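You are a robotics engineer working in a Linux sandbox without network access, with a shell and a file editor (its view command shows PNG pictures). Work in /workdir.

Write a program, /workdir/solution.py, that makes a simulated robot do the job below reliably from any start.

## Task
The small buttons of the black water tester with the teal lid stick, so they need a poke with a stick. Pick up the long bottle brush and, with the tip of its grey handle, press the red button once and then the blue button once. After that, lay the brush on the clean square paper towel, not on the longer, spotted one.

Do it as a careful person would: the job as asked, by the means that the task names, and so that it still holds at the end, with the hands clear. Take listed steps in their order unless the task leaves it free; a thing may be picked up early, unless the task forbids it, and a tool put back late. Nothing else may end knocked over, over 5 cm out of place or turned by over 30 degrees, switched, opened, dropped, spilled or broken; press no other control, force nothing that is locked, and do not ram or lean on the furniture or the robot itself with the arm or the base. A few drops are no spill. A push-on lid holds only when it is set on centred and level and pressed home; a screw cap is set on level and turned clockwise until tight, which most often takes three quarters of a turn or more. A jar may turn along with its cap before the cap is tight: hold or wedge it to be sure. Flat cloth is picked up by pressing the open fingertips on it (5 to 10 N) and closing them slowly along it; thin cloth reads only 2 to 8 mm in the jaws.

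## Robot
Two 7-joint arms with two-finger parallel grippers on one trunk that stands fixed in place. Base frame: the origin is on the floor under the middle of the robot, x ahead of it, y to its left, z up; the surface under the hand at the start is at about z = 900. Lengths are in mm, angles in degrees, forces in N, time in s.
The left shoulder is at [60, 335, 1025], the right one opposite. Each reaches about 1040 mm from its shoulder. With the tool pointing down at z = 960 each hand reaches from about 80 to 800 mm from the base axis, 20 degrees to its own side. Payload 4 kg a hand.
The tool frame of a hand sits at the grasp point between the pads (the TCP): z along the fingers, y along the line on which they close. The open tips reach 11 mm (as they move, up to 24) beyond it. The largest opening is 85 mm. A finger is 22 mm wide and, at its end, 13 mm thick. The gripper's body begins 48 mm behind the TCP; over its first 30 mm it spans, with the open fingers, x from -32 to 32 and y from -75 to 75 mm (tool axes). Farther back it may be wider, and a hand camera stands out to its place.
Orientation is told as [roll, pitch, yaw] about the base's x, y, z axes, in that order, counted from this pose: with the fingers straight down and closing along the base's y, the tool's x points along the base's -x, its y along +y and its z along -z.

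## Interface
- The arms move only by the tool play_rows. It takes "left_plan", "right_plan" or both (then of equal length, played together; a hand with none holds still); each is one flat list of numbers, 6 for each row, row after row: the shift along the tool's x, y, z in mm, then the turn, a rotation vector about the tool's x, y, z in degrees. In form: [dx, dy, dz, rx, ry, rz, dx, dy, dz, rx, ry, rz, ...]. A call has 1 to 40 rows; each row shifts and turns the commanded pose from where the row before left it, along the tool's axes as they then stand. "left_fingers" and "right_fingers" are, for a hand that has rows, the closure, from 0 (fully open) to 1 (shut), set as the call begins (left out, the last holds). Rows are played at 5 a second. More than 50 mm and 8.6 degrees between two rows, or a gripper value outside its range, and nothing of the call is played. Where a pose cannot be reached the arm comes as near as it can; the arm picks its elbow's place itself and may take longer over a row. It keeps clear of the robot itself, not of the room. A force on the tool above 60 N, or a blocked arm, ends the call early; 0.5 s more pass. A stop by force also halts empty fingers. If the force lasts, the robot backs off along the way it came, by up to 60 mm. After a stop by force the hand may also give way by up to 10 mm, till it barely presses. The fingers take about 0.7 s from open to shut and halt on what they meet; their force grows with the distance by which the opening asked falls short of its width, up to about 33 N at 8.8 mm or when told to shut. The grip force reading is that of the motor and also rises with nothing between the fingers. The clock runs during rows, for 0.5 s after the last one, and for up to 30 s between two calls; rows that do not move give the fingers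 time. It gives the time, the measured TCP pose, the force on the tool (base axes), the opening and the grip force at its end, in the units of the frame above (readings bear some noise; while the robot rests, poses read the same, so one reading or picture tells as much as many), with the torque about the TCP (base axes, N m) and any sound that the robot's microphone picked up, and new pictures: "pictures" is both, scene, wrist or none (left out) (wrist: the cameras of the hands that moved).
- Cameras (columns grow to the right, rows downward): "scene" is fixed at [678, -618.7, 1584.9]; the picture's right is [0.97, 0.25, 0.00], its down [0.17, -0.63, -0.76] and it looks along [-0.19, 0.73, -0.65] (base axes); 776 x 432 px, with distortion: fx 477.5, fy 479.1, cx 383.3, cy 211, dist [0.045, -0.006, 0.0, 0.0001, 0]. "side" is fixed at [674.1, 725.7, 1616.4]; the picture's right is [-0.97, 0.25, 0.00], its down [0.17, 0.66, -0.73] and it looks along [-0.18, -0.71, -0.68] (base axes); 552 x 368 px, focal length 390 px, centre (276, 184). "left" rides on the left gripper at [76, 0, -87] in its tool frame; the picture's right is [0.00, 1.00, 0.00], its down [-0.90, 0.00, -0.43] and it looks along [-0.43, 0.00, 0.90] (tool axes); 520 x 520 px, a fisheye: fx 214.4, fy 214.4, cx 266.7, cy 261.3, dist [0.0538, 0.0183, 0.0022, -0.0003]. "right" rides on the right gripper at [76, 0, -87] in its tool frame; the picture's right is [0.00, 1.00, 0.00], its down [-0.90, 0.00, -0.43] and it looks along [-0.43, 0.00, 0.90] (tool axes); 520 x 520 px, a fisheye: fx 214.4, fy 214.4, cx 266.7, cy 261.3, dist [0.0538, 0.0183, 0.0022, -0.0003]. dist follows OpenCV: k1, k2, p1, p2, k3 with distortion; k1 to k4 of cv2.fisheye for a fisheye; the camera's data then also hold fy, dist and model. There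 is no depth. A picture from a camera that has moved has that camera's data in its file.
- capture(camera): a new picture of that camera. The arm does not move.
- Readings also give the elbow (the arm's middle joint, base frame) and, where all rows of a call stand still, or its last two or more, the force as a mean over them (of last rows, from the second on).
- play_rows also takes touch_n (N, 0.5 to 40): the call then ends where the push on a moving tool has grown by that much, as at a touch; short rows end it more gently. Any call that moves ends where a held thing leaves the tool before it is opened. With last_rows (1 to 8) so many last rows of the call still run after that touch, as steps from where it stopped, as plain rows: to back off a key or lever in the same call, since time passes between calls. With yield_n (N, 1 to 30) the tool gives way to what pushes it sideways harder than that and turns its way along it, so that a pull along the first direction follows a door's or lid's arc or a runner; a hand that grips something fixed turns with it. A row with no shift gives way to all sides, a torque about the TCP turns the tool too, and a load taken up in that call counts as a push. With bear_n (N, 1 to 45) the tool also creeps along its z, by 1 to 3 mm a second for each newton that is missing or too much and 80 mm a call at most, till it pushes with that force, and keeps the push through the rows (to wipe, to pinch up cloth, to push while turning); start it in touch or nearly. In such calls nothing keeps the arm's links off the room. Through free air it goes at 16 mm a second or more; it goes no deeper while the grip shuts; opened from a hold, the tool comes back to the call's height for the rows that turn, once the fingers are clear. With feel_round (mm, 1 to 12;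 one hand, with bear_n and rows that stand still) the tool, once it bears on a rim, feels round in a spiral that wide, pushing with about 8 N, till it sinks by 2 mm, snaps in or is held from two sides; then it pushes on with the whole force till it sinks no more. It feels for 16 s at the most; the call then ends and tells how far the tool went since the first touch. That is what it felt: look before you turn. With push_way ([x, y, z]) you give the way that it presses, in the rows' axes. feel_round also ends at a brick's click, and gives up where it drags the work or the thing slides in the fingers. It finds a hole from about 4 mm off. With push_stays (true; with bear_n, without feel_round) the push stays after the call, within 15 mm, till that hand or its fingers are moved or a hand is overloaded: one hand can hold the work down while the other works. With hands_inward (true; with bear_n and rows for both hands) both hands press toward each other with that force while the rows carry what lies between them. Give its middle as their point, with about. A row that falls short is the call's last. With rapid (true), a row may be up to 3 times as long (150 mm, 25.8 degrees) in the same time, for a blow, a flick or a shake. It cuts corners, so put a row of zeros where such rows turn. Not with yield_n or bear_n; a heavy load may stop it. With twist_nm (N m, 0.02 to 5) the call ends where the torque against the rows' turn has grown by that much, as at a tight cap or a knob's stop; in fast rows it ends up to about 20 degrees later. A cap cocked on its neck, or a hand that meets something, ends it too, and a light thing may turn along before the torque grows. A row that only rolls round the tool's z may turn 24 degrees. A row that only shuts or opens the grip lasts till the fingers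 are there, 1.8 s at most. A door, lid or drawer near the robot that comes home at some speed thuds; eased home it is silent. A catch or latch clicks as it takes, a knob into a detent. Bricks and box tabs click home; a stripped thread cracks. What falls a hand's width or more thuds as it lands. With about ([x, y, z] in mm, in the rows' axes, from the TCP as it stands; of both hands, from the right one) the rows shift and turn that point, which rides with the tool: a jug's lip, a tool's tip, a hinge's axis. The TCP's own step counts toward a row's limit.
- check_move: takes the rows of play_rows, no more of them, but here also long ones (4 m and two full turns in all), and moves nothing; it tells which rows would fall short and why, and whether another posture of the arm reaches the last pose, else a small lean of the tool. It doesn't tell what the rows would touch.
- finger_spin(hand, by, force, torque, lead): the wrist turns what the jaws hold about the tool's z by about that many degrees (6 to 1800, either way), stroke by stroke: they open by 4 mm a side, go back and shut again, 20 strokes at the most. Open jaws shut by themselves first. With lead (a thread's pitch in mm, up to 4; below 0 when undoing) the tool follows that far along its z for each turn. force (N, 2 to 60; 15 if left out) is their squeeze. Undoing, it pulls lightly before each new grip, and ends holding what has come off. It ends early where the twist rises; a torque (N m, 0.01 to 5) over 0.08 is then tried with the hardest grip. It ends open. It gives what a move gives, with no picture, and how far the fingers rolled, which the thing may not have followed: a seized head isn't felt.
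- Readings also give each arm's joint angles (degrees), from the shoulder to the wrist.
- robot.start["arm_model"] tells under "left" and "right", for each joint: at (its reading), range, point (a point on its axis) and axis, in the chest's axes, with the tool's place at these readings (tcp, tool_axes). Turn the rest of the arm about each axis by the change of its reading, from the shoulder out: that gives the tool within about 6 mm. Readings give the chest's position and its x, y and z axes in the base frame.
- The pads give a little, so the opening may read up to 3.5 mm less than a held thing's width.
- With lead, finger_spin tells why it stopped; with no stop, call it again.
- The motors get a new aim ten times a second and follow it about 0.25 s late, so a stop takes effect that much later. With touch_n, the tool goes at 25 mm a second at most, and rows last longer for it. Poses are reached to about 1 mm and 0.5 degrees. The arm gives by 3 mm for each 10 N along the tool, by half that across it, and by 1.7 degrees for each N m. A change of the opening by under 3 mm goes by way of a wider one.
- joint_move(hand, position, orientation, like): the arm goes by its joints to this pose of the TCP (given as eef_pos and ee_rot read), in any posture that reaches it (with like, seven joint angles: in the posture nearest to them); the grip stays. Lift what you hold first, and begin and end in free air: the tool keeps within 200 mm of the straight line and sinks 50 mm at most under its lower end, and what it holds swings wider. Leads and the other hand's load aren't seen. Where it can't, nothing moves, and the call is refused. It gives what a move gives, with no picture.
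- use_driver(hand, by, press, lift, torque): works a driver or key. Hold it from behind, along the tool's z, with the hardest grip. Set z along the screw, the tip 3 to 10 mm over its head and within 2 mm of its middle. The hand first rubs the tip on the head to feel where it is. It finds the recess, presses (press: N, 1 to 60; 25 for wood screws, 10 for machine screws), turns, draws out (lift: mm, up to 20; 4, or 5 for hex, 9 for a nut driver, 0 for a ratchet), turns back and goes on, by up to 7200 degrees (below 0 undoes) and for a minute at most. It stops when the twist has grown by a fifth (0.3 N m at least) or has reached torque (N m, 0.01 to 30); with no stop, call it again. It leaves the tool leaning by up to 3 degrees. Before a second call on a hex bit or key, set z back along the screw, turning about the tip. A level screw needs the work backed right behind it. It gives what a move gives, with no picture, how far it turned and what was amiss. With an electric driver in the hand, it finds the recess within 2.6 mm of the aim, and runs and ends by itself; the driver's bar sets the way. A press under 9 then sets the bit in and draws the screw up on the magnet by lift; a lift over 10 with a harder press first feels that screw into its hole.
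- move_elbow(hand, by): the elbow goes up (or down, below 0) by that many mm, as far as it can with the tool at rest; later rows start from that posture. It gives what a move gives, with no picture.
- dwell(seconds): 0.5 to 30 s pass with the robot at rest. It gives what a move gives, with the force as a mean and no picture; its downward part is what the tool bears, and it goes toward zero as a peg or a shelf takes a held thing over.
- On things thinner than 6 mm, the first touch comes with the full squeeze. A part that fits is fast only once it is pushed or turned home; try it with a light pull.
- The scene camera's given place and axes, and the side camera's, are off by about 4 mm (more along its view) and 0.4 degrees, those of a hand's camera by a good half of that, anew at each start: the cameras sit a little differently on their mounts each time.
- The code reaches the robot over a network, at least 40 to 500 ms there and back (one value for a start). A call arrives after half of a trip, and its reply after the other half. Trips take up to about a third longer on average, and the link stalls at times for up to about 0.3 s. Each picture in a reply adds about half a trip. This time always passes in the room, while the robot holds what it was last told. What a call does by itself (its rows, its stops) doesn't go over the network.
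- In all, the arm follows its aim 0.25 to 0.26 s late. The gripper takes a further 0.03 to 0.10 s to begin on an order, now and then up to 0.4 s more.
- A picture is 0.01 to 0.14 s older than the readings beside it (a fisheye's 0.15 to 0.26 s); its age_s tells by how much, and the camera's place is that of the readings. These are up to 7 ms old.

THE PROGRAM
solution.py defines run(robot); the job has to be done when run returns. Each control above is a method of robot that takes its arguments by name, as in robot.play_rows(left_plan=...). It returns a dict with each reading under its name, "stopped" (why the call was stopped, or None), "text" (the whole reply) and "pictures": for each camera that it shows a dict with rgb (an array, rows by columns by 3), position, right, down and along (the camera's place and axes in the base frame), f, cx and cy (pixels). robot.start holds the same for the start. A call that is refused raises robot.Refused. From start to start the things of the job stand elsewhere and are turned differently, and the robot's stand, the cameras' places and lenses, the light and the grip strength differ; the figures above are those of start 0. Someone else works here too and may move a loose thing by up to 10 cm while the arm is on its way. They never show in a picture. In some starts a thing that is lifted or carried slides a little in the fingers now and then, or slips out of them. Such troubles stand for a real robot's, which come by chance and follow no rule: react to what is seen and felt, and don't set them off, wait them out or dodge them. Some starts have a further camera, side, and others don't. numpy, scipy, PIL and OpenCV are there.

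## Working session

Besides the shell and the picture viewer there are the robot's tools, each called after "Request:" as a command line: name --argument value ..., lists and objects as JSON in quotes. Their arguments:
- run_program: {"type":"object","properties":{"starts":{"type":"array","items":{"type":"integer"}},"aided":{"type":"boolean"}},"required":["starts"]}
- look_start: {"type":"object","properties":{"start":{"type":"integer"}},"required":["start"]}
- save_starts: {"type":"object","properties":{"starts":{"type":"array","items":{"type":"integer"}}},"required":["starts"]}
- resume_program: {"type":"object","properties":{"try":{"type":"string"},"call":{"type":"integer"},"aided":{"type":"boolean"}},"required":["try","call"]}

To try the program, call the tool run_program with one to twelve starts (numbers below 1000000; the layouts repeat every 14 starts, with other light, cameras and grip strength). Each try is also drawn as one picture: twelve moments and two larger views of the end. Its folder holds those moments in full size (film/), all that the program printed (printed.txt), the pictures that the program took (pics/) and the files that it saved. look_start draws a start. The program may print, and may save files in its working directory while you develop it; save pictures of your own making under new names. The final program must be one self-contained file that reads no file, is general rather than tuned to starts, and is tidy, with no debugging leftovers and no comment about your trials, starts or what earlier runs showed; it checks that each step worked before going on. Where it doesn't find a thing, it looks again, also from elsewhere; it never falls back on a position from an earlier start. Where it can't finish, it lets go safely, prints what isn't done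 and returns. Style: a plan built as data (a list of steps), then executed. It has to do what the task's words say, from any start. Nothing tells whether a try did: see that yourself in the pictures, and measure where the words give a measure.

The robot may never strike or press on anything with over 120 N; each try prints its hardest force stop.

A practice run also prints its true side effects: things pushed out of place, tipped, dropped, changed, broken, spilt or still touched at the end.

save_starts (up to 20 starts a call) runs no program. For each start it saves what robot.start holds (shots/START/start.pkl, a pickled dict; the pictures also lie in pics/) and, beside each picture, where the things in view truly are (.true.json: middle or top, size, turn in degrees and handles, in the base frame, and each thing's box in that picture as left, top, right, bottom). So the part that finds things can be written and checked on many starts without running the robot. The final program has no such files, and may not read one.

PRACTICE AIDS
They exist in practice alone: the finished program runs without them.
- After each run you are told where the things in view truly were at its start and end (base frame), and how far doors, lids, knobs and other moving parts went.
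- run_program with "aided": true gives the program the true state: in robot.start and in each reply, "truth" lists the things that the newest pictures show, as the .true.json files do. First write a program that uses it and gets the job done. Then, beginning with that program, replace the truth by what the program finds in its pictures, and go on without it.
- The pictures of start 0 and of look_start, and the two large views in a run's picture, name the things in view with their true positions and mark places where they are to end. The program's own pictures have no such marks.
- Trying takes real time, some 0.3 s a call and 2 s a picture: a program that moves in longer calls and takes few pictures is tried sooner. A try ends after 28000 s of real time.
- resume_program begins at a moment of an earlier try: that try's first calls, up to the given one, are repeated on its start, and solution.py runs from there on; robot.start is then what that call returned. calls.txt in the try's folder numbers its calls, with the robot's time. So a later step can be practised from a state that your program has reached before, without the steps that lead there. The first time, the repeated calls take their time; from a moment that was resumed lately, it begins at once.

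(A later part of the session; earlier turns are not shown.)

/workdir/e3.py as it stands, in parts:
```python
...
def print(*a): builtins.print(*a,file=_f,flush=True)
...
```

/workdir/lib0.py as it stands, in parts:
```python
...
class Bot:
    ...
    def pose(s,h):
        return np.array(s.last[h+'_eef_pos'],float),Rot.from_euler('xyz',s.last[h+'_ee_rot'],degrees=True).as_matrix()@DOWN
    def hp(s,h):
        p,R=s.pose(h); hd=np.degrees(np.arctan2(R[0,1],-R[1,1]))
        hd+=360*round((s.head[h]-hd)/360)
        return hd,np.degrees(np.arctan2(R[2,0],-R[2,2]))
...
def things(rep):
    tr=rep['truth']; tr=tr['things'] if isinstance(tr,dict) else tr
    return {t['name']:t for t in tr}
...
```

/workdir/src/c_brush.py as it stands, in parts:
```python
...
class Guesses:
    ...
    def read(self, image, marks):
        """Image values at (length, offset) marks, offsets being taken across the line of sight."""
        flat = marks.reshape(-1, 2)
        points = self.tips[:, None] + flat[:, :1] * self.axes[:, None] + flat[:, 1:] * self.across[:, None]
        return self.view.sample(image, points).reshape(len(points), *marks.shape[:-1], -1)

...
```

```bash
cd /workdir && cat > e6.py <<'EOF'
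def run(robot):
    b=Bot(robot); b.rep=lambda *a:None; ref={}
    def shows():
        r=robot.capture(camera='right'); a=r['pictures']['right']['rgb'][195:255,303:356].astype(np.float32)
        a=cv2.GaussianBlur(a[...,1],(0,0),.8)
        if (a>150).sum()<40: return 'dark'
        for k,v in ref.items():
            if np.abs(a-v).mean()<5: return k
        k='RNXYZABC'[len(ref)]; ref[k]=a; return k
    b.last=robot.dwell(seconds=.5)
    p,R=b.pose('left')
    def rows(v,n): return [float(x) for x in list(R.T@np.array(v)/n)+[0,0,0]]*n
    def play(r,**kw): b.last=robot.play_rows(left_plan=r,**kw)
    play(rows([0,0,-2],1)+[0.]*12)
    def press(d=16,n=8):
        play(rows([0,0,-d],n)+[0.]*12+rows([0,0,d],2)+[0.]*6); return b.last.get('heard')
    s='dark'
    for k in range(26):
        out=[]
        while s=='dark': press(); s=shows(); out.append(s)
        play(rows([0,43,0],2)+[0.]*6); press(); play(rows([0,-43,0],2)+[0.]*12); s=shows(); out.append('blue>'+s)
        h=press(); s=shows(); print(k,out,'red>',s,h)
EOF
cat lib0.py e6.py > solution.py
```

```text
(no output)
```

Request:
resume_program --try "004_start13" --call 45 --aided true

```text
start 13: the program ran to its end; ended at 394 s after 206 calls; force stops 0; side effects: bottle brush is still touched; picture: runs/007_start13/film.png
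truly, at the start (base frame, mm): bottle brush middle [583.0, -4.0, 932.0], turned -168.0 degrees; power button middle [830.0, 105.0, 966.0], slid to -0.0 (shut 0.0, open 3.0); zero button middle [830.0, 148.0, 966.0], slid to -0.0 (shut 0.0, open 3.0); spare paper towel middle [500.0, 400.0, 900.0]; pool thermometer middle [730.0, -138.0, 907.0], turned -70.0 degrees; chlorine tablet middle [682.0, -268.0, 911.0], turned -90.0 degrees; chlorine tablet middle [710.0, -240.0, 911.0], turned -90.0 degrees; tablet tub middle [710.0, -268.0, 930.0], turned -90.0 degrees; chlorine tablet middle [710.0, -296.0, 911.0], turned -90.0 degrees; chlorine tablet middle [738.0, -268.0, 911.0], turned -90.0 degrees; read button middle [830.0, 55.0, 966.0], slid to -0.0 (shut 0.0, open 3.0); top right test bench drawer middle [701.0, -113.0, 769.0], slid to 0.0 (shut 0.0, open 655.0); spare sample bottle cap middle [850.0, -258.0, 1023.0], turned -84.0 degrees; chlorine comparator middle [678.0, 504.0, 947.0], turned -96.0 degrees
truly, at the end (base frame, mm): bottle brush middle [818.0, 115.0, 1138.0], turned -34.0 degrees; power button middle [830.0, 105.0, 966.0], slid to -0.0 (shut 0.0, open 3.0); zero button middle [830.0, 148.0, 966.0], slid to -0.0 (shut 0.0, open 3.0); spare paper towel middle [500.0, 400.0, 900.0]; read button middle [830.0, 55.0, 966.0], slid to -0.0 (shut 0.0, open 3.0); photometer lid middle [901.0, 190.0, 991.0], turned to -0.0 degrees (shut 0.0, open 88.0); photometer middle [880.0, 130.0, 957.0], turned -90.0 degrees; pool thermometer middle [730.0, -138.0, 907.0], turned -70.0 degrees; chlorine tablet middle [710.0, -240.0, 911.0], turned -90.0 degrees; yellow dropper cap middle [790.0, 390.0, 971.0], turned -85.0 degrees; spare sample bottle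 cap middle [850.0, -258.0, 1023.0], turned -84.0 degrees; tablet tub middle [710.0, -268.0, 930.0], turned -90.0 degrees; spare sample bottle middle [850.0, -258.0, 964.0], turned -84.0 degrees; dpd dye dropper middle [790.0, 390.0, 940.0], turned -85.0 degrees; blue dropper cap middle [900.0, 390.0, 971.0], turned -94.0 degrees; chlorine tablet middle [682.0, -268.0, 911.0], turned -90.0 degrees
truly, parts that move: power button slides from 0 (shut) to 3 (open) mm: -0 at the start, -0 to -0 on the way, -0 at the end; zero button slides from 0 (shut) to 3 (open) mm: -0 at the start, -0 to -0 on the way, -0 at the end; read button slides from 0 (shut) to 3 (open) mm: -0 at the start, -0 to -0 on the way, -0 at the end; top right test bench drawer slides from 0 (shut) to 655 (open) mm: 0 at the start, 0 to 0 on the way, 0 at the end; photometer lid turns from 0 (shut) to 88 (open) degrees: -0 at the start, -0 to -0 on the way, -0 at the end
0 ['R', 'blue>N'] red> dark click
1 ['R', 'blue>N'] red> X click
2 ['blue>N'] red> dark click
3 ['R', 'blue>N'] red> dark click
4 ['X', 'blue>N'] red> dark click
5 ['R', 'blue>Y'] red> dark click
6 ['R', 'blue>N'] red> dark click
7 ['R', 'blue>N'] red> dark click
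8 ['R', 'blue>N'] red> dark click
9 ['R', 'blue>N'] red> dark click
10 ['R', 'blue>N'] red> dark click
11 ['R', 'blue>N'] red> dark click
12 ['R', 'blue>N'] red> dark click
13 ['X', 'blue>Y'] red> dark click
14 ['X', 'blue>N'] red> dark click
15 ['dark', 'X', 'blue>N'] red> dark click
16 ['R', 'blue>N'] red> dark click
17 ['R', 'blue>N'] red> dark click
18 ['R', 'blue>Y'] red> dark click
19 ['R', 'blue>Y'] red> dark click
20 ['dark', 'R', 'blue>N'] red> dark click
21 ['R', 'blue>N'] red> dark click
22 ['R', 'blue>N'] red> N None
23 ['blue>N'] red> N None
24 ['blue>N'] red> N None
25 ['blue>N'] red> Y None
```

```bash
cd /workdir && cat > e7.py <<'EOF'
def run(robot):
    b=Bot(robot); b.rep=lambda *a:None
    def lit():
        r=robot.capture(camera='right'); a=r['pictures']['right']['rgb'][195:255,303:356,1]; b.T=things(r)
        return int((a>150).sum()>40)
    b.last=robot.dwell(seconds=.5)
    p,R=b.pose('left')
    def rows(v,n): return [float(x) for x in list(R.T@np.array(v)/n)+[0,0,0]]*n
    def play(r,**kw): b.last=robot.play_rows(left_plan=r,**kw)
    s=lit(); res={}
    for k in range(150):
        n=(1,2,4)[k%3]
        t=b.T['bottle brush']; h=np.array(t['handles'][0]); u=np.array(t['centre'])-h; tip=h-52*u/np.linalg.norm(u)
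        play(rows(np.array([830,105,979])-tip,1)+[0.]*12)
        play(rows([0,0,-16],n)+[0.]*18); F=b.last['left_force'][2]; h=b.last.get('heard')
        play(rows([0,0,16],1)+[0.]*6); s2=lit()
        res.setdefault(n,[]).append(('.' if s2!=s else 'D' if h else 'm',F)); s=s2
    for n,r in res.items(): print(n,''.join(x for x,_ in r),np.percentile([f for _,f in r],[0,50,100]))
EOF
cat lib0.py e7.py > solution.py
```

```text
(no output)
```

Request:
resume_program --try "004_start13" --call 45 --aided true

```text
start 13: the program ran to its end; ended at 685 s after 602 calls; force stops 0; side effects: bottle brush is still touched; picture: runs/008_start13/film.png
truly, at the start (base frame, mm): bottle brush middle [583.0, -4.0, 932.0], turned -168.0 degrees; power button middle [830.0, 105.0, 966.0], slid to -0.0 (shut 0.0, open 3.0); zero button middle [830.0, 148.0, 966.0], slid to -0.0 (shut 0.0, open 3.0); spare paper towel middle [500.0, 400.0, 900.0]; pool thermometer middle [730.0, -138.0, 907.0], turned -70.0 degrees; chlorine tablet middle [682.0, -268.0, 911.0], turned -90.0 degrees; chlorine tablet middle [710.0, -240.0, 911.0], turned -90.0 degrees; tablet tub middle [710.0, -268.0, 930.0], turned -90.0 degrees; chlorine tablet middle [710.0, -296.0, 911.0], turned -90.0 degrees; chlorine tablet middle [738.0, -268.0, 911.0], turned -90.0 degrees; read button middle [830.0, 55.0, 966.0], slid to -0.0 (shut 0.0, open 3.0); top right test bench drawer middle [701.0, -113.0, 769.0], slid to 0.0 (shut 0.0, open 655.0); spare sample bottle cap middle [850.0, -258.0, 1023.0], turned -84.0 degrees; chlorine comparator middle [678.0, 504.0, 947.0], turned -96.0 degrees
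truly, at the end (base frame, mm): bottle brush middle [821.0, 109.0, 1145.0], turned -32.0 degrees; power button middle [830.0, 105.0, 966.0], slid to -0.0 (shut 0.0, open 3.0); zero button middle [830.0, 148.0, 966.0], slid to -0.0 (shut 0.0, open 3.0); spare paper towel middle [500.0, 400.0, 900.0]; read button middle [830.0, 55.0, 966.0], slid to -0.0 (shut 0.0, open 3.0); photometer lid middle [901.0, 190.0, 991.0], turned to -0.0 degrees (shut 0.0, open 88.0); photometer middle [880.0, 130.0, 957.0], turned -90.0 degrees; pool thermometer middle [730.0, -138.0, 907.0], turned -70.0 degrees; chlorine tablet middle [710.0, -240.0, 911.0], turned -90.0 degrees; spare sample bottle cap middle [850.0, -258.0, 1023.0], turned -84.0 degrees; tablet tub middle [710.0, -268.0, 930.0], turned -90.0 degrees; spare sample bottle middle [850.0, -258.0, 964.0], turned -84.0 degrees; yellow dropper cap middle [790.0, 390.0, 971.0], turned -85.0 degrees; chlorine tablet middle [682.0, -268.0, 911.0], turned -90.0 degrees; blue dropper cap middle [900.0, 390.0, 971.0], turned -94.0 degrees; dpd dye dropper middle [790.0, 390.0, 940.0], turned -85.0 degrees
truly, parts that move: power button slides from 0 (shut) to 3 (open) mm: -0 at the start, -0 to 3 on the way, -0 at the end; zero button slides from 0 (shut) to 3 (open) mm: -0 at the start, -0 to -0 on the way, -0 at the end; read button slides from 0 (shut) to 3 (open) mm: -0 at the start, -0 to -0 on the way, -0 at the end; top right test bench drawer slides from 0 (shut) to 655 (open) mm: 0 at the start, 0 to 0 on the way, 0 at the end; photometer lid turns from 0 (shut) to 88 (open) degrees: -0 at the start, -0 to -0 on the way, -0 at the end
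1 .....D...D.........D.D....DD.D........D.D..D...... [1.5 2.6 4.6]
2 ......D...D.......D..............D...D.D..D....D.. [1.2  3.15 4.7 ]
4 D........D..D..D.........................D........ [1.3 2.8 4.3]
```

```bash
cd /workdir && cat > e8.py <<'EOF'
def run(robot):
    b=Bot(robot); b.rep=lambda *a:None; ref={}
    def shows():
        r=robot.capture(camera='right'); a=r['pictures']['right']['rgb'][195:255,303:356].astype(np.float32); b.T=things(r)
        a=cv2.GaussianBlur(a[...,1],(0,0),1)
        if (a>150).sum()<40: return '-'
        sc={k:np.corrcoef(a.ravel(),v.ravel())[0,1] for k,v in ref.items()}
        if len(ref)==2 or (sc and max(sc.values())>.97): return max(sc,key=sc.get)
        k='RN'[len(ref)]; ref[k]=a; return k
    b.last=robot.dwell(seconds=.5)
    p,R=b.pose('left')
    def rows(v,n): return [float(x) for x in list(R.T@np.array(v)/n)+[0,0,0]]*n
    def play(r,**kw): b.last=robot.play_rows(left_plan=r,**kw)
    def over(y=105):
        t=b.T['bottle brush']; h=np.array(t['handles'][0]); u=np.array(t['centre'])-h; tip=h-52*u/np.linalg.norm(u)
        return rows(np.array([830,y,979])-tip,2)+[0.]*12
    stroke=rows([0,0,-17],2)+[0.]*18+rows([0,0,17],1)+[0.]*12
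    s=shows()
    play(over()+stroke*3); s=shows(); print('three in one',b.last.get('heard'),s)
    out=''
    for k in range(36):
        while s=='-': play(over()+stroke); s=shows(); out+=s
        if s!='N': play(over(148)+stroke); s=shows(); out+='b'+s
        play(over()+stroke); s=shows(); out+='>'+s+('' if b.last.get('heard')=='click' else str(b.last.get('heard')))+' '
    print(out)
    out=[]
    for k in range(30):
        play(over()+rows([0,0,-10.5],2)+[0.]*12); s2=shows(); out.append(f"{b.T['power button']['now']}{'T' if (s2=='-')!=(s=='-') else ''}{'c' if b.last.get('heard') else ''}"); s=s2
        play(rows([0,0,10],1)+[0.]*6); s2=shows(); out[-1]+='U' if (s2=='-')!=(s=='-') else ''; s=s2
    print(' '.join(out))
EOF
cat lib0.py e8.py > solution.py
```

```text
(no output)
```

Request:
resume_program --try "004_start13" --call 45 --aided true

```text
start 13: the program ran to its end; ended at 526 s after 340 calls; force stops 0; side effects: bottle brush is still touched; picture: runs/009_start13/film.png
truly, at the start (base frame, mm): bottle brush middle [583.0, -4.0, 932.0], turned -168.0 degrees; power button middle [830.0, 105.0, 966.0], slid to -0.0 (shut 0.0, open 3.0); zero button middle [830.0, 148.0, 966.0], slid to -0.0 (shut 0.0, open 3.0); spare paper towel middle [500.0, 400.0, 900.0]; pool thermometer middle [730.0, -138.0, 907.0], turned -70.0 degrees; chlorine tablet middle [682.0, -268.0, 911.0], turned -90.0 degrees; chlorine tablet middle [710.0, -240.0, 911.0], turned -90.0 degrees; tablet tub middle [710.0, -268.0, 930.0], turned -90.0 degrees; chlorine tablet middle [710.0, -296.0, 911.0], turned -90.0 degrees; chlorine tablet middle [738.0, -268.0, 911.0], turned -90.0 degrees; read button middle [830.0, 55.0, 966.0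], slid to -0.0 (shut 0.0, open 3.0); top right test bench drawer middle [701.0, -113.0, 769.0], slid to 0.0 (shut 0.0, open 655.0); spare sample bottle cap middle [850.0, -258.0, 1023.0], turned -84.0 degrees; chlorine comparator middle [678.0, 504.0, 947.0], turned -96.0 degrees
truly, at the end (base frame, mm): bottle brush middle [819.0, 110.0, 1144.0], turned -31.0 degrees; power button middle [830.0, 105.0, 966.0], slid to -0.0 (shut 0.0, open 3.0); zero button middle [830.0, 148.0, 966.0], slid to -0.0 (shut 0.0, open 3.0); spare paper towel middle [500.0, 400.0, 900.0]; read button middle [830.0, 55.0, 966.0], slid to -0.0 (shut 0.0, open 3.0); photometer lid middle [901.0, 190.0, 991.0], turned to -0.0 degrees (shut 0.0, open 88.0); photometer middle [880.0, 130.0, 957.0], turned -90.0 degrees; pool thermometer middle [730.0, -138.0, 907.0], turned -70.0 degrees; chlorine tablet middle [710.0, -240.0, 911.0], turned -90.0 degrees; spare sample bottle cap middle [850.0, -258.0, 1023.0], turned -84.0 degrees; tablet tub middle [710.0, -268.0, 930.0], turned -90.0 degrees; yellow dropper cap middle [790.0, 390.0, 971.0], turned -85.0 degrees; spare sample bottle middle [850.0, -258.0, 964.0], turned -84.0 degrees; chlorine tablet middle [682.0, -268.0, 911.0], turned -90.0 degrees; blue dropper cap middle [900.0, 390.0, 971.0], turned -94.0 degrees; dpd dye dropper middle [790.0, 390.0, 940.0], turned -85.0 degrees
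truly, parts that move: power button slides from 0 (shut) to 3 (open) mm: -0 at the start, -0 to 0.7 on the way, -0 at the end; zero button slides from 0 (shut) to 3 (open) mm: -0 at the start, -0 to -0 on the way, -0 at the end; read button slides from 0 (shut) to 3 (open) mm: -0 at the start, -0 to -0 on the way, -0 at the end; top right test bench drawer slides from 0 (shut) to 655 (open) mm: 0 at the start, 0 to 0 on the way, 0 at the end; photometer lid turns from 0 (shut) to 88 (open) degrees: -0 at the start, -0 to -0 on the way, -0 at the end
three in one click, click, click R
bN>- -RbN>- RbN>- RbN>- RbN>- RbN>- RbN>- RbN>- RbN>- RbN>- RbN>- RbN>- RbN>R bN>- RbN>- -RbN>- -RbN>R bN>R bN>R bN>- RbN>R bN>- -RbN>- RbN>- RbN>R bN>R bN>- -RbN>R bN>- -RbN>R bN>- -RbN>- --RbN>- RbN>- RbN>- -RbN>- 
0.1 -0.0 -0.0 -0.0 -0.0 -0.0 -0.0 0.2 -0.0 -0.0 -0.0 -0.0 0.7 0.0 0.5 -0.0 0.6 -0.0 -0.0 0.5 -0.0 -0.0 0.3 -0.0 -0.0 -0.0 -0.0 -0.0 0.5 -0.0
```

```bash
cd /workdir && cat > e9h.py <<'EOF'
class X:
    def __init__(s,robot):
        s.r=robot; s.b=Bot(robot); s.b.rep=lambda *a:None; s.b.last=robot.dwell(seconds=.5); s.R0=s.R=s.b.pose('left')[1]; s.s=s.lit()
    def lit(s):
        r=s.r.capture(camera='right'); a=r['pictures']['right']['rgb'][195:255,303:356].astype(int); s.T=things(r)
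        return int(((a[...,1]>150)&(a[...,0]<a[...,1]-25)).sum()>25)
    def rows(s,v,n): return [float(x) for x in list(s.R.T@np.array(v,float)/n)+[0,0,0]]*n
    def play(s,r,**kw): s.b.last=s.r.play_rows(left_plan=r,**kw)
    def tip(s):
        t=s.T['bottle brush']; h=np.array(t['handles'][0]); u=np.array(t['centre'])-h; return h-52*u/np.linalg.norm(u)
    def lean(s,rv):
        s.play(s.rows(s.red()+[0,0,25]-s.tip(),1)+[0.]*12); s.lit()
        p,R=s.b.pose('left'); Q=Rot.from_rotvec(rv,degrees=True).as_matrix()@s.R0
        w=Rot.from_matrix(R.T@Q).as_rotvec(degrees=True)
        s.play([0.,0,0,*map(float,w/6)]*6+[0.]*12,about=[float(x) for x in R.T@(s.tip()-p)]); s.R=s.b.pose('left')[1]; s.s=s.lit()
    def red(s): return np.array(s.T['power button']['handles'][0])
    def trial(s,stroke,off=(0,0,10),**kw):
        s.play(s.rows(s.red()+off-s.tip(),1)+[0.]*12+stroke,**kw); h=s.b.last.get('heard'); s2=s.lit(); c=(h or '').count('click')
        r=('.' if s2!=s.s else 'D') if c==1 else str(c)+('t' if s2!=s.s else 'n'); s.s=s2; return r
    def stroke(s,d=17,n=2): return s.rows([0,0,-d],n)+[0.]*12+s.rows([0,0,d],1)+[0.]*12
EOF
cat > e9.py <<'EOF'
def run(robot):
    x=X(robot); y=x.R0[:,1]; f=np.cross(y,[0,0,1])
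    for name,rv in (('pitch+14',y*14),('pitch-14',-y*14),('side14',f*14)):
        x.lean(rv); print(name,np.round(x.b.hp('left'),0),''.join(x.trial(x.stroke(18)) for k in range(30)))
    x.lean([0,0,0])
    print('offcentre',''.join(x.trial(x.stroke(),(-6,8,10)) for k in range(30)))
    print('slow',''.join(x.trial(x.rows([0,0,-11],28)+[0.]*12+x.rows([0,0,17],1)+[0.]*12,(0,0,4)) for k in range(30)))
EOF
cat lib0.py e9h.py e9.py > solution.py
```

```text
(no output)
```

Request:
resume_program --try "004_start13" --call 45 --aided true

```text
start 13: the program ran to its end; ended at 659 s after 318 calls; force stops 0; side effects: bottle brush is still touched; picture: runs/010_start13/film.png
truly, at the start (base frame, mm): bottle brush middle [583.0, -4.0, 932.0], turned -168.0 degrees; power button middle [830.0, 105.0, 966.0], slid to -0.0 (shut 0.0, open 3.0); zero button middle [830.0, 148.0, 966.0], slid to -0.0 (shut 0.0, open 3.0); spare paper towel middle [500.0, 400.0, 900.0]; pool thermometer middle [730.0, -138.0, 907.0], turned -70.0 degrees; chlorine tablet middle [682.0, -268.0, 911.0], turned -90.0 degrees; chlorine tablet middle [710.0, -240.0, 911.0], turned -90.0 degrees; tablet tub middle [710.0, -268.0, 930.0], turned -90.0 degrees; chlorine tablet middle [710.0, -296.0, 911.0], turned -90.0 degrees; chlorine tablet middle [738.0, -268.0, 911.0], turned -90.0 degrees; read button middle [830.0, 55.0, 966.0], slid to -0.0 (shut 0.0, open 3.0); top right test bench drawer middle [701.0, -113.0, 769.0], slid to 0.0 (shut 0.0, open 655.0); spare sample bottle cap middle [850.0, -258.0, 1023.0], turned -84.0 degrees; chlorine comparator middle [678.0, 504.0, 947.0], turned -96.0 degrees
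truly, at the end (base frame, mm): bottle brush middle [854.0, 85.0, 1140.0], turned -36.0 degrees; power button middle [830.0, 105.0, 966.0], slid to -0.0 (shut 0.0, open 3.0); zero button middle [830.0, 148.0, 966.0], slid to -0.0 (shut 0.0, open 3.0); spare paper towel middle [500.0, 400.0, 900.0]; read button middle [830.0, 55.0, 966.0], slid to -0.0 (shut 0.0, open 3.0); photometer lid middle [901.0, 190.0, 991.0], turned to -0.0 degrees (shut 0.0, open 88.0); photometer middle [880.0, 130.0, 957.0], turned -90.0 degrees; pool thermometer middle [730.0, -138.0, 907.0], turned -70.0 degrees; chlorine tablet middle [710.0, -240.0, 911.0], turned -90.0 degrees; spare sample bottle cap middle [850.0, -258.0, 1023.0], turned -84.0 degrees; tablet tub middle [710.0, -268.0, 930.0], turned -90.0 degrees; spare sample bottle middle [850.0, -258.0, 964.0], turned -84.0 degrees; chlorine tablet middle [682.0, -268.0, 911.0], turned -90.0 degrees; yellow dropper cap middle [790.0, 390.0, 971.0], turned -85.0 degrees; blue dropper cap middle [900.0, 390.0, 971.0], turned -94.0 degrees; photometer cord middle [1086.0, -1.0, 929.0]
truly, parts that move: power button slides from 0 (shut) to 3 (open) mm: -0 at the start, -0 to -0 on the way, -0 at the end; zero button slides from 0 (shut) to 3 (open) mm: -0 at the start, -0 to -0 on the way, -0 at the end; read button slides from 0 (shut) to 3 (open) mm: -0 at the start, -0 to -0 on the way, -0 at the end; top right test bench drawer slides from 0 (shut) to 655 (open) mm: 0 at the start, 0 to 0 on the way, 0 at the end; photometer lid turns from 0 (shut) to 88 (open) degrees: -0 at the start, -0 to -0 on the way, -0 at the end
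pitch+14 [-40.  83.] ....D.....DD..................
pitch-14 [-40.  55.] D....................D.......D
side14 [-40.  69.] D.D..D.....D....DD..DD....D.D.
offcentre ...D...D..D....D.D....DD.DD...
slow DD.......D....D.D.....D.D.....
```

```bash
cd /workdir && cat > e10.py <<'EOF'
def run(robot):
    x=X(robot)
    x.play(x.rows(x.red()+[0,0,1]-x.tip(),3)+[0.]*12)
    for k in range(44):
        x.play(x.rows([0,0,-.3 if k%22<12 else .36],1)+[0.]*6); h=x.b.last.get('heard'); v=[];z=[]
        for j in range(6):
            r=robot.dwell(seconds=.5); v.append(things(r)['power button']['now']); z.append(r['left_eef_pos'][2]); h=h or r.get('heard')
        a=x.lit(); robot.dwell(seconds=1); print(k,v,min(z),max(z),a,x.lit(),h or '')
EOF
cat lib0.py e9h.py e10.py > solution.py
```

```text
(no output)
```

Request:
resume_program --try "004_start13" --call 45 --aided true

```text
start 13: the program ran to its end; ended at 492 s after 443 calls; force stops 0; side effects: bottle brush is still touched; picture: runs/011_start13/film.png
truly, at the start (base frame, mm): bottle brush middle [583.0, -4.0, 932.0], turned -168.0 degrees; power button middle [830.0, 105.0, 966.0], slid to -0.0 (shut 0.0, open 3.0); zero button middle [830.0, 148.0, 966.0], slid to -0.0 (shut 0.0, open 3.0); spare paper towel middle [500.0, 400.0, 900.0]; pool thermometer middle [730.0, -138.0, 907.0], turned -70.0 degrees; chlorine tablet middle [682.0, -268.0, 911.0], turned -90.0 degrees; chlorine tablet middle [710.0, -240.0, 911.0], turned -90.0 degrees; tablet tub middle [710.0, -268.0, 930.0], turned -90.0 degrees; chlorine tablet middle [710.0, -296.0, 911.0], turned -90.0 degrees; chlorine tablet middle [738.0, -268.0, 911.0], turned -90.0 degrees; read button middle [830.0, 55.0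, 966.0], slid to -0.0 (shut 0.0, open 3.0); top right test bench drawer middle [701.0, -113.0, 769.0], slid to 0.0 (shut 0.0, open 655.0); spare sample bottle cap middle [850.0, -258.0, 1023.0], turned -84.0 degrees; chlorine comparator middle [678.0, 504.0, 947.0], turned -96.0 degrees
truly, at the end (base frame, mm): bottle brush middle [818.0, 111.0, 1136.0], turned -31.0 degrees; power button middle [830.0, 105.0, 966.0], slid to -0.0 (shut 0.0, open 3.0); zero button middle [830.0, 148.0, 966.0], slid to -0.0 (shut 0.0, open 3.0); spare paper towel middle [500.0, 400.0, 900.0]; read button middle [830.0, 55.0, 966.0], slid to -0.0 (shut 0.0, open 3.0); photometer lid middle [901.0, 190.0, 991.0], turned to -0.0 degrees (shut 0.0, open 88.0); photometer middle [880.0, 130.0, 957.0], turned -90.0 degrees; pool thermometer middle [730.0, -138.0, 907.0], turned -70.0 degrees; chlorine tablet middle [710.0, -240.0, 911.0], turned -90.0 degrees; spare sample bottle cap middle [850.0, -258.0, 1023.0], turned -84.0 degrees; tablet tub middle [710.0, -268.0, 930.0], turned -90.0 degrees; yellow dropper cap middle [790.0, 390.0, 971.0], turned -85.0 degrees; spare sample bottle middle [850.0, -258.0, 964.0], turned -84.0 degrees; chlorine tablet middle [682.0, -268.0, 911.0], turned -90.0 degrees; blue dropper cap middle [900.0, 390.0, 971.0], turned -94.0 degrees; dpd dye dropper middle [790.0, 390.0, 940.0], turned -85.0 degrees
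truly, parts that move: power button slides from 0 (shut) to 3 (open) mm: -0 at the start, -0 to 1.1 on the way, -0 at the end; zero button slides from 0 (shut) to 3 (open) mm: -0 at the start, -0 to -0 on the way, -0 at the end; read button slides from 0 (shut) to 3 (open) mm: -0 at the start, -0 to -0 on the way, -0 at the end; top right test bench drawer slides from 0 (shut) to 655 (open) mm: 0 at the start, 0 to 0 on the way, 0 at the end; photometer lid turns from 0 (shut) to 88 (open) degrees: -0 at the start, -0 to -0 on the way, -0 at the end
0 [-0.0, -0.0, -0.0, -0.0, -0.0, -0.0] 1043.2 1043.2 0 0 
1 [-0.0, -0.0, -0.0, -0.0, -0.0, -0.0] 1042.5 1042.5 0 0 
2 [-0.0, -0.0, -0.0, -0.0, -0.0, -0.0] 1041.9 1041.9 0 0 
3 [-0.0, -0.0, -0.0, -0.0, -0.0, -0.0] 1041.9 1041.9 0 0 
4 [-0.0, -0.0, -0.0, -0.0, -0.0, -0.0] 1041.9 1041.9 0 0 
5 [-0.0, -0.0, -0.0, -0.0, -0.0, -0.0] 1041.9 1041.9 0 0 
6 [-0.0, -0.0, -0.0, -0.0, -0.0, -0.0] 1040.8 1040.8 0 0 
7 [-0.0, -0.0, -0.0, -0.0, -0.0, -0.0] 1040.8 1040.8 0 0 
8 [-0.0, -0.0, -0.0, -0.0, -0.0, -0.0] 1040.8 1040.8 0 0 
9 [0.5, 0.5, 0.5, 0.5, 0.5, 0.5] 1039.8 1039.8 0 0 
10 [0.5, 0.5, 0.5, 0.5, 0.5, 0.5] 1039.8 1039.8 0 0 
11 [0.5, 0.5, 0.5, 0.5, 0.5, 0.5] 1039.8 1039.8 0 0 
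12 [0.5, 0.5, 0.5, 0.5, 0.5, 0.5] 1039.8 1039.8 0 0 
13 [0.5, 0.5, 0.5, 0.5, 0.5, 0.5] 1039.8 1039.8 0 0 
14 [0.5, 0.5, 0.5, 0.5, 0.5, 0.5] 1039.8 1039.8 0 0 
15 [-0.0, -0.0, -0.0, -0.0, -0.0, -0.0] 1040.4 1040.4 0 0 
16 [-0.0, -0.0, -0.0, -0.0, -0.0, -0.0] 1040.4 1040.4 0 0 
17 [-0.0, -0.0, -0.0, -0.0, -0.0, -0.0] 1040.5 1040.6 0 0 
18 [-0.0, -0.0, -0.0, -0.0, -0.0, -0.0] 1041.6 1041.6 0 0 
19 [-0.0, -0.0, -0.0, -0.0, -0.0, -0.0] 1041.6 1041.6 0 0 
20 [-0.0, -0.0, -0.0, -0.0, -0.0, -0.0] 1041.6 1041.6 0 0 
21 [-0.0, -0.0, -0.0, -0.0, -0.0, -0.0] 1042.2 1042.2 0 0 
22 [-0.0, -0.0, -0.0, -0.0, -0.0, -0.0] 1042.5 1042.5 0 0 
23 [-0.0, -0.0, -0.0, -0.0, -0.0, -0.0] 1042.5 1042.5 0 0 
24 [-0.0, -0.0, -0.0, -0.0, -0.0, -0.0] 1042.5 1042.5 0 0 
25 [-0.0, -0.0, -0.0, -0.0, -0.0, -0.0] 1041.2 1041.3 0 0 
26 [-0.0, -0.0, -0.0, -0.0, -0.0, -0.0] 1041.2 1041.2 0 0 
27 [0.2, 0.2, 0.2, 0.2, 0.2, 0.2] 1040.0 1040.0 0 0 
28 [0.2, 0.2, 0.2, 0.2, 0.2, 0.2] 1040.0 1040.0 0 0 
29 [0.3, 0.3, 0.3, 0.3, 0.3, 0.3] 1040.2 1040.2 0 0 
30 [0.3, 0.3, 0.3, 0.3, 0.3, 0.3] 1040.2 1040.2 0 0 
31 [0.3, 0.3, 0.3, 0.3, 0.3, 0.3] 1040.2 1040.2 0 0 
32 [1.1, 1.1, 1.1, 1.1, 1.1, 1.1] 1039.2 1039.2 0 0 
33 [1.1, 1.1, 1.1, 1.1, 1.1, 1.1] 1039.2 1039.2 0 0 
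34 [1.1, 1.1, 1.1, 1.1, 1.1, 1.1] 1039.2 1039.2 0 0 
35 [1.1, 1.1, 1.1, 1.1, 1.1, 1.1] 1039.2 1039.2 0 0 
36 [0.1, 0.1, 0.1, 0.1, 0.1, 0.1] 1040.5 1040.5 0 0 
37 [0.1, 0.1, 0.1, 0.1, 0.1, 0.1] 1040.5 1040.5 0 0 
38 [0.1, 0.1, 0.1, 0.1, 0.1, 0.1] 1040.5 1040.5 0 0 
39 [-0.0, -0.0, -0.0, -0.0, -0.0, -0.0] 1041.2 1041.2 0 0 
40 [-0.0, -0.0, -0.0, -0.0, -0.0, -0.0] 1041.2 1041.2 0 0 
41 [-0.0, -0.0, -0.0, -0.0, -0.0, -0.0] 1042.1 1042.2 0 0 
42 [-0.0, -0.0, -0.0, -0.0, -0.0, -0.0] 1042.1 1042.2 0 0 
43 [-0.0, -0.0, -0.0, -0.0, -0.0, -0.0] 1042.1 1042.2 0 0
```

```bash
cd /workdir && cat > e11.py <<'EOF'
def run(robot):
    x=X(robot); res={}
    for k in range(26):
        for h,d in ((1,8),(3,8),(6,10),(14,10),(30,10)):
            st=x.rows([0,0,-h-d],1)+[0.]*12+x.rows([0,0,d+8],1)+[0.]*6
            res[h]=res.get(h,'')+x.trial(st,(0,0,h))
    for h in res: print(h,res[h])
EOF
cat lib0.py e9h.py e11.py > solution.py
```

```text
(no output)
```

Request:
resume_program --try "004_start13" --call 45 --aided true

```text
start 13: the program ran to its end; ended at 382 s after 262 calls; force stops 0; side effects: bottle brush is still touched; picture: runs/012_start13/film.png
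truly, at the start (base frame, mm): bottle brush middle [583.0, -4.0, 932.0], turned -168.0 degrees; power button middle [830.0, 105.0, 966.0], slid to -0.0 (shut 0.0, open 3.0); zero button middle [830.0, 148.0, 966.0], slid to -0.0 (shut 0.0, open 3.0); spare paper towel middle [500.0, 400.0, 900.0]; pool thermometer middle [730.0, -138.0, 907.0], turned -70.0 degrees; chlorine tablet middle [682.0, -268.0, 911.0], turned -90.0 degrees; chlorine tablet middle [710.0, -240.0, 911.0], turned -90.0 degrees; tablet tub middle [710.0, -268.0, 930.0], turned -90.0 degrees; chlorine tablet middle [710.0, -296.0, 911.0], turned -90.0 degrees; chlorine tablet middle [738.0, -268.0, 911.0], turned -90.0 degrees; read button middle [830.0, 55.0, 966.0], slid to -0.0 (shut 0.0, open 3.0); top right test bench drawer middle [701.0, -113.0, 769.0], slid to 0.0 (shut 0.0, open 655.0); spare sample bottle cap middle [850.0, -258.0, 1023.0], turned -84.0 degrees; chlorine comparator middle [678.0, 504.0, 947.0], turned -96.0 degrees
truly, at the end (base frame, mm): bottle brush middle [933.0, 0.0, 1054.0], turned -35.0 degrees; power button middle [830.0, 105.0, 966.0], slid to -0.0 (shut 0.0, open 3.0); zero button middle [830.0, 148.0, 966.0], slid to -0.0 (shut 0.0, open 3.0); spare paper towel middle [500.0, 400.0, 900.0]; read button middle [830.0, 55.0, 966.0], slid to -0.0 (shut 0.0, open 3.0); photometer middle [880.0, 130.0, 957.0], turned -90.0 degrees; photometer lid middle [901.0, 190.0, 991.0], turned to -0.0 degrees (shut 0.0, open 88.0); pool thermometer middle [730.0, -138.0, 907.0], turned -70.0 degrees; photometer cord middle [1086.0, -1.0, 929.0]; chlorine tablet middle [710.0, -240.0, 911.0], turned -90.0 degrees; spare sample bottle cap middle [850.0, -258.0,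 1023.0], turned -84.0 degrees; tablet tub middle [710.0, -268.0, 930.0], turned -90.0 degrees; spare sample bottle middle [850.0, -258.0, 964.0], turned -84.0 degrees; chlorine tablet middle [682.0, -268.0, 911.0], turned -90.0 degrees; photometer plug middle [1155.0, -40.0, 1060.0], turned -90.0 degrees; blue dropper cap middle [900.0, 390.0, 971.0], turned -94.0 degrees
truly, parts that move: power button slides from 0 (shut) to 3 (open) mm: -0 at the start, -0 to -0 on the way, -0 at the end; zero button slides from 0 (shut) to 3 (open) mm: -0 at the start, -0 to -0 on the way, -0 at the end; read button slides from 0 (shut) to 3 (open) mm: -0 at the start, -0 to -0 on the way, -0 at the end; top right test bench drawer slides from 0 (shut) to 655 (open) mm: 0 at the start, 0 to 0 on the way, 0 at the end; photometer lid turns from 0 (shut) to 88 (open) degrees: -0 at the start, -0 to -0 on the way, -0 at the end
1 .............2n2n....D....DD
3 ..............DDDD..D.DDDD
6 ..............D.D.........
14 ..........................
30 ..........................
```

```bash
cd /workdir && cat > e12.py <<'EOF'
def run(robot):
    x=X(robot); res={};F={};tl=[]
    for k in range(20):
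        for h,d in ((14,5),(14,7),(14,9),(14,11)):
            x.play(x.rows(x.red()+[0,0,h]-x.tip(),1)+[0.]*12+x.rows([0,0,-h-d],1)+[0.]*12); c=(x.b.last.get('heard') or '').count('click'); F.setdefault(d,[]).append(x.b.last['left_force'][2])
            x.play(x.rows([0,0,d+h],1)); c+=(x.b.last.get('heard') or '').count('click'); s=x.lit()
            res[d]=res.get(d,'')+(('.' if s!=x.s else 'D') if c==1 else str(c)); x.s=s
        t=x.T['bottle brush']; u=np.array(t['centre'])-t['handles'][0]; tl.append(int(np.degrees(np.arctan2(np.hypot(*u[:2]),u[2]))))
    for d in res: print(d,res[d],np.percentile(F[d],[0,50,100]))
    print(tl)
EOF
cat lib0.py e9h.py e12.py > solution.py; grep -n "" runs/004_start4/calls.txt | sed -n 38,52p; grep -E "over|near" runs/004_start4/dev.txt | cut -c1-60
```

```text
38:38 62.9 s capture
39:39 66.6 s play_rows
40:40 66.8 s capture
41:41 68.3 s play_rows
42:42 68.5 s capture
43:43 69.8 s play_rows
44:44 70.7 s play_rows
45:45 70.9 s capture
46:46 71.2 s capture
47:47 72.5 s play_rows
48:48 72.7 s capture
49:49 76.5 s play_rows
50:50 76.7 s capture
51:51 78.1 s play_rows
52:52 78.3 s capture
[28.3] hover left err=1.4 hp=[115.  -16.1] w=85.1 q=[  39   
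     hover handle [ 529. -161.  913.] 115.0 0 in tool [-14. 
[59.9] over left err=0.8 hp=[-39.8  69.3] w=23.8 q=[-37  52 
     over handle [ 780.  155. 1050.] -45.0 85 in tool [-14.9
[62.6] near left err=0.7 hp=[-39.8  69.5] w=23.8 q=[-38  56 
     near handle [ 780.  155. 1033.] -39.0 85 in tool [-14.2
[69.8] over left err=0.9 hp=[-39.8  69.5] w=23.8 q=[-41  52 
     over handle [ 781.  198. 1050.] -42.0 85 in tool [-14.7
[72.5] near left err=0.6 hp=[-40.2  69.4] w=23.8 q=[-42  55 
     near handle [ 780.  197. 1032.] -42.0 85 in tool [-14.3
[89.3] overtowel left err=2.0 hp=[-48.  -15.8] w=23.8 q=[-47
     overtowel handle [375. 533. 951.] -48.0 1 in tool [-14.
```

Request:
resume_program --try "004_start4" --call 37 --aided true

```text
start 4: the program ran to its end; ended at 322 s after 242 calls; force stops 0; side effects: bottle brush is still touched; picture: runs/013_start4/film.png
truly, at the start (base frame, mm): bottle brush middle [485.0, -58.0, 932.0], turned 115.0 degrees; power button middle [780.0, 155.0, 966.0], slid to -0.0 (shut 0.0, open 3.0); zero button middle [780.0, 198.0, 966.0], slid to -0.0 (shut 0.0, open 3.0); spare paper towel middle [450.0, 450.0, 900.0]; chlorine tablet middle [697.0, -180.0, 911.0], turned -90.0 degrees; pool thermometer middle [745.0, -50.0, 907.0], turned -70.0 degrees; chlorine tablet middle [725.0, -152.0, 911.0], turned -90.0 degrees; tablet tub middle [725.0, -180.0, 930.0], turned -90.0 degrees; read button middle [780.0, 105.0, 966.0], slid to -0.0 (shut 0.0, open 3.0); chlorine tablet middle [725.0, -208.0, 911.0], turned -90.0 degrees; chlorine tablet middle [753.0, -180.0, 911.0], turned -90.0 degrees; chlorine comparator middle [628.0, 554.0, 947.0], turned -96.0 degrees; top right test bench drawer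 middle [651.0, -63.0, 769.0], slid to 0.0 (shut 0.0, open 655.0)
truly, at the end (base frame, mm): bottle brush middle [769.0, 152.0, 1150.0], turned -12.0 degrees; power button middle [780.0, 155.0, 966.0], slid to -0.0 (shut 0.0, open 3.0); zero button middle [780.0, 198.0, 966.0], slid to -0.0 (shut 0.0, open 3.0); spare paper towel middle [450.0, 450.0, 900.0]; read button middle [780.0, 105.0, 966.0], slid to -0.0 (shut 0.0, open 3.0); photometer middle [830.0, 180.0, 957.0], turned -90.0 degrees; photometer lid middle [851.0, 240.0, 991.0], turned to -0.0 degrees (shut 0.0, open 88.0); pool thermometer middle [745.0, -50.0, 907.0], turned -70.0 degrees; chlorine tablet middle [725.0, -152.0, 911.0], turned -90.0 degrees; tablet tub middle [725.0, -180.0, 930.0], turned -90.0 degrees; chlorine tablet middle [697.0, -180.0, 911.0], turned -90.0 degrees; chlorine tablet middle [753.0, -180.0, 911.0], turned -90.0 degrees; top right test bench drawer middle [651.0, -63.0, 769.0], slid to 0.0 (shut 0.0, open 655.0); chlorine tablet middle [725.0, -208.0, 911.0], turned -90.0 degrees; spare sample bottle cap middle [865.0, -170.0, 1023.0], turned -84.0 degrees; yellow dropper cap middle [740.0, 440.0, 971.0], turned -85.0 degrees
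truly, parts that move: power button slides from 0 (shut) to 3 (open) mm: -0 at the start, -0 to 3 on the way, -0 at the end; zero button slides from 0 (shut) to 3 (open) mm: -0 at the start, -0 to -0 on the way, -0 at the end; read button slides from 0 (shut) to 3 (open) mm: -0 at the start, -0 to -0 on the way, -0 at the end; top right test bench drawer slides from 0 (shut) to 655 (open) mm: 0 at the start, 0 to 0 on the way, 0 at the end; second right test bench drawer slides from 0 (shut) to 655 (open) mm: 0 at the start, 0 to 0 on the way, 0 at the end; photometer lid turns from 0 (shut) to 88 (open) degrees: -0 at the start, -0 to -0 on the way, -0 at the end
5 ..DD........3....3.. [1.6  2.75 3.9 ]
7 .......D......2..3.. [1.9  3.75 6.5 ]
9 ..2.3............... [4.4  6.55 7.6 ]
11 ...2...23........... [5.   7.85 9.1 ]
[4, 3, 3, 3, 4, 3, 3, 4, 3, 3, 3, 3, 4, 3, 4, 4, 4, 4, 4, 3]
```

```bash
cd /workdir && cat >> e9h.py <<'EOF'
    def n(s): return (s.b.last.get('heard') or '').count('click')
    def cycle(s,h,down,**kw):
        s.play(s.rows(s.red()+[0,0,h]-s.tip(),1)+[0.]*12); p0=s.b.pose('left')[0]; c0=s.n()
        s.play(down,**kw); c1=s.n(); F=s.b.last['left_force'][2]
        s.play(s.rows([0,0,16],2)); c2=s.n(); v=s.lit(); ok=v!=s.s; s.s=v
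        return (('.' if ok else 'D') if (c0,c1,c2)==(0,1,0) else f"[{c0}{c1}{c2}{'t' if ok else 'n'}]"),F
    def scan(s,modes,n):
        res={k:[] for k in modes}
        for i in range(n):
            for k,(h,down,kw) in modes.items(): res[k].append(s.cycle(h,down,**kw))
        for k,r in res.items(): print(k,''.join(a for a,_ in r),np.percentile([f for _,f in r],[0,50,100]))
        print(s.b.last['left_joint angles'])
EOF
cat > e13.py <<'EOF'
def run(robot):
    x=X(robot); way=[float(v) for v in x.R.T@[0,0,-1]]
    x.scan({'slow':(4,x.rows([0,0,-11],5)+[0.]*6,{}),
            'bear8':(5,[0.]*6*8,dict(bear_n=8,push_way=way)),
            'touch':(5,x.rows([0,0,-25],5)+x.rows([0,0,10],1),dict(touch_n=4,last_rows=1)),
            'fast':(14,x.rows([0,0,-24],1)+[0.]*12,{})},24)
EOF
cat lib0.py e9h.py e13.py > solution.py
```

```text
(no output)
```

Request:
resume_program --try "004_start4" --call 37 --aided true

```text
start 4: the program crashed; ended at 286 s after 191 calls; force stops 0; side effects: bottle brush is still touched; picture: runs/014_start4/film.png
truly, at the start (base frame, mm): bottle brush middle [485.0, -58.0, 932.0], turned 115.0 degrees; power button middle [780.0, 155.0, 966.0], slid to -0.0 (shut 0.0, open 3.0); zero button middle [780.0, 198.0, 966.0], slid to -0.0 (shut 0.0, open 3.0); spare paper towel middle [450.0, 450.0, 900.0]; chlorine tablet middle [697.0, -180.0, 911.0], turned -90.0 degrees; pool thermometer middle [745.0, -50.0, 907.0], turned -70.0 degrees; chlorine tablet middle [725.0, -152.0, 911.0], turned -90.0 degrees; tablet tub middle [725.0, -180.0, 930.0], turned -90.0 degrees; read button middle [780.0, 105.0, 966.0], slid to -0.0 (shut 0.0, open 3.0); chlorine tablet middle [725.0, -208.0, 911.0], turned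 -90.0 degrees; chlorine tablet middle [753.0, -180.0, 911.0], turned -90.0 degrees; chlorine comparator middle [628.0, 554.0, 947.0], turned -96.0 degrees; top right test bench drawer middle [651.0, -63.0, 769.0], slid to 0.0 (shut 0.0, open 655.0)
truly, at the end (base frame, mm): bottle brush middle [769.0, 145.0, 1186.0], turned -24.0 degrees; power button middle [780.0, 155.0, 966.0], slid to -0.0 (shut 0.0, open 3.0); zero button middle [780.0, 198.0, 966.0], slid to -0.0 (shut 0.0, open 3.0); spare paper towel middle [450.0, 450.0, 900.0]; read button middle [780.0, 105.0, 966.0], slid to -0.0 (shut 0.0, open 3.0); photometer lid middle [851.0, 240.0, 991.0], turned to -0.0 degrees (shut 0.0, open 88.0); pool thermometer middle [745.0, -50.0, 907.0], turned -70.0 degrees; photometer middle [830.0, 180.0, 957.0], turned -90.0 degrees; chlorine tablet middle [725.0, -152.0, 911.0], turned -90.0 degrees; tablet tub middle [725.0, -180.0, 930.0], turned -90.0 degrees; chlorine tablet middle [697.0, -180.0, 911.0], turned -90.0 degrees; chlorine tablet middle [753.0, -180.0, 911.0], turned -90.0 degrees; chlorine tablet middle [725.0, -208.0, 911.0], turned -90.0 degrees; spare sample bottle cap middle [865.0, -170.0, 1023.0], turned -84.0 degrees; spare sample bottle middle [865.0, -170.0, 964.0], turned -84.0 degrees; yellow dropper cap middle [740.0, 440.0, 971.0], turned -85.0 degrees
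truly, parts that move: power button slides from 0 (shut) to 3 (open) mm: -0 at the start, -0 to 3 on the way, -0 at the end; zero button slides from 0 (shut) to 3 (open) mm: -0 at the start, -0 to -0 on the way, -0 at the end; read button slides from 0 (shut) to 3 (open) mm: -0 at the start, -0 to -0 on the way, -0 at the end; top right test bench drawer slides from 0 (shut) to 655 (open) mm: 0 at the start, 0 to 0 on the way, 0 at the end; photometer lid turns from 0 (shut) to 88 (open) degrees: -0 at the start, -0 to -0 on the way, -0 at the end
Traceback (most recent call last):
  File "solution.py", line 94, in run
    x.scan({'slow':(4,x.rows([0,0,-11],5)+[0.]*6,{}),
    ~~~~~~^^^^^^^^^^^^^^^^^^^^^^^^^^^^^^^^^^^^^^^^^^^
  File "solution.py", line 89, in scan
    for k,(h,down,kw) in modes.items(): res[k].append(s.cycle(h,down,**kw))
                                                      ~~~~~~~^^^^^^^^^^^^^
  File "solution.py", line 82, in cycle
    s.play(s.rows(s.red()+[0,0,h]-s.tip(),1)+[0.]*12); p0=s.b.pose('left')[0]; c0=s.n()
    ~~~~~~^^^^^^^^^^^^^^^^^^^^^^^^^^^^^^^^^^^^^^^^^^^
  File "solution.py", line 67, in play
    def play(s,r,**kw): s.b.last=s.r.play_rows(left_plan=r,**kw)
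                                 ~~~~~~~~~~~~~^^^^^^^^^^^^^^^^^^
Refused: row 1 steps farther than a row can; nothing moved
```

```bash
cd /workdir && python - <<'EOF'
s=open('e9h.py').read()
s=s.replace("s.play(s.rows(s.red()+[0,0,h]-s.tip(),1)+[0.]*12); p0","s.play(s.rows(s.red()+[0,0,h]-s.tip(),2)+[0.]*6); p0")
s=s.replace("s.play(s.rows([0,0,16],2)); c2","s.play(s.rows([0,0,16 if F>1.5 or c1==0 else 8],2)); c2")
open('e9h.py','w').write(s)
EOF
cat lib0.py e9h.py e13.py > solution.py
```

```text
(no output)
```

Request:
resume_program --try "004_start4" --call 37 --aided true

```text
start 4: the program crashed; ended at 286 s after 192 calls; force stops 0; side effects: bottle brush is still touched; picture: runs/015_start4/film.png
truly, at the start (base frame, mm): bottle brush middle [485.0, -58.0, 932.0], turned 115.0 degrees; power button middle [780.0, 155.0, 966.0], slid to -0.0 (shut 0.0, open 3.0); zero button middle [780.0, 198.0, 966.0], slid to -0.0 (shut 0.0, open 3.0); spare paper towel middle [450.0, 450.0, 900.0]; chlorine tablet middle [697.0, -180.0, 911.0], turned -90.0 degrees; pool thermometer middle [745.0, -50.0, 907.0], turned -70.0 degrees; chlorine tablet middle [725.0, -152.0, 911.0], turned -90.0 degrees; tablet tub middle [725.0, -180.0, 930.0], turned -90.0 degrees; read button middle [780.0, 105.0, 966.0], slid to -0.0 (shut 0.0, open 3.0); chlorine tablet middle [725.0, -208.0, 911.0], turned -90.0 degrees; chlorine tablet middle [753.0, -180.0, 911.0], turned -90.0 degrees; chlorine comparator middle [628.0, 554.0, 947.0], turned -96.0 degrees; top right test bench drawer middle [651.0, -63.0, 769.0], slid to 0.0 (shut 0.0, open 655.0)
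truly, at the end (base frame, mm): bottle brush middle [775.0, 161.0, 1131.0], turned -31.0 degrees; power button middle [780.0, 155.0, 963.0], slid to 3.0 (shut 0.0, open 3.0); zero button middle [780.0, 198.0, 966.0], slid to -0.0 (shut 0.0, open 3.0); spare paper towel middle [450.0, 450.0, 900.0]; read button middle [780.0, 105.0, 966.0], slid to -0.0 (shut 0.0, open 3.0); photometer lid middle [851.0, 240.0, 991.0], turned to -0.0 degrees (shut 0.0, open 88.0); photometer middle [830.0, 180.0, 957.0], turned -90.0 degrees; pool thermometer middle [745.0, -50.0, 907.0], turned -70.0 degrees; chlorine tablet middle [725.0, -152.0, 911.0], turned -90.0 degrees; tablet tub middle [725.0, -180.0, 930.0], turned -90.0 degrees; chlorine tablet middle [697.0, -180.0, 911.0], turned -90.0 degrees; chlorine tablet middle [753.0, -180.0, 911.0], turned -90.0 degrees; chlorine tablet middle [725.0, -208.0, 911.0], turned -90.0 degrees; spare sample bottle cap middle [865.0, -170.0, 1023.0], turned -84.0 degrees; blue dropper cap middle [850.0, 440.0, 971.0], turned -94.0 degrees; spare sample bottle middle [865.0, -170.0, 964.0], turned -84.0 degrees
truly, parts that move: power button slides from 0 (shut) to 3 (open) mm: -0 at the start, -0 to 3 on the way, 3 at the end; zero button slides from 0 (shut) to 3 (open) mm: -0 at the start, -0 to -0 on the way, -0 at the end; read button slides from 0 (shut) to 3 (open) mm: -0 at the start, -0 to -0 on the way, -0 at the end; top right test bench drawer slides from 0 (shut) to 655 (open) mm: 0 at the start, 0 to 0 on the way, 0 at the end; photometer lid turns from 0 (shut) to 88 (open) degrees: -0 at the start, -0 to -0 on the way, -0 at the end
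Traceback (most recent call last):
  File "solution.py", line 94, in run
    x.scan({'slow':(4,x.rows([0,0,-11],5)+[0.]*6,{}),
    ~~~~~~^^^^^^^^^^^^^^^^^^^^^^^^^^^^^^^^^^^^^^^^^^^
  File "solution.py", line 89, in scan
    for k,(h,down,kw) in modes.items(): res[k].append(s.cycle(h,down,**kw))
                                                      ~~~~~~~^^^^^^^^^^^^^
  File "solution.py", line 83, in cycle
    s.play(down,**kw); c1=s.n(); F=s.b.last['left_force'][2]
    ~~~~~~^^^^^^^^^^^
  File "solution.py", line 67, in play
    def play(s,r,**kw): s.b.last=s.r.play_rows(left_plan=r,**kw)
                                 ~~~~~~~~~~~~~^^^^^^^^^^^^^^^^^^
Refused: row 1 steps farther than a row can; nothing moved
```

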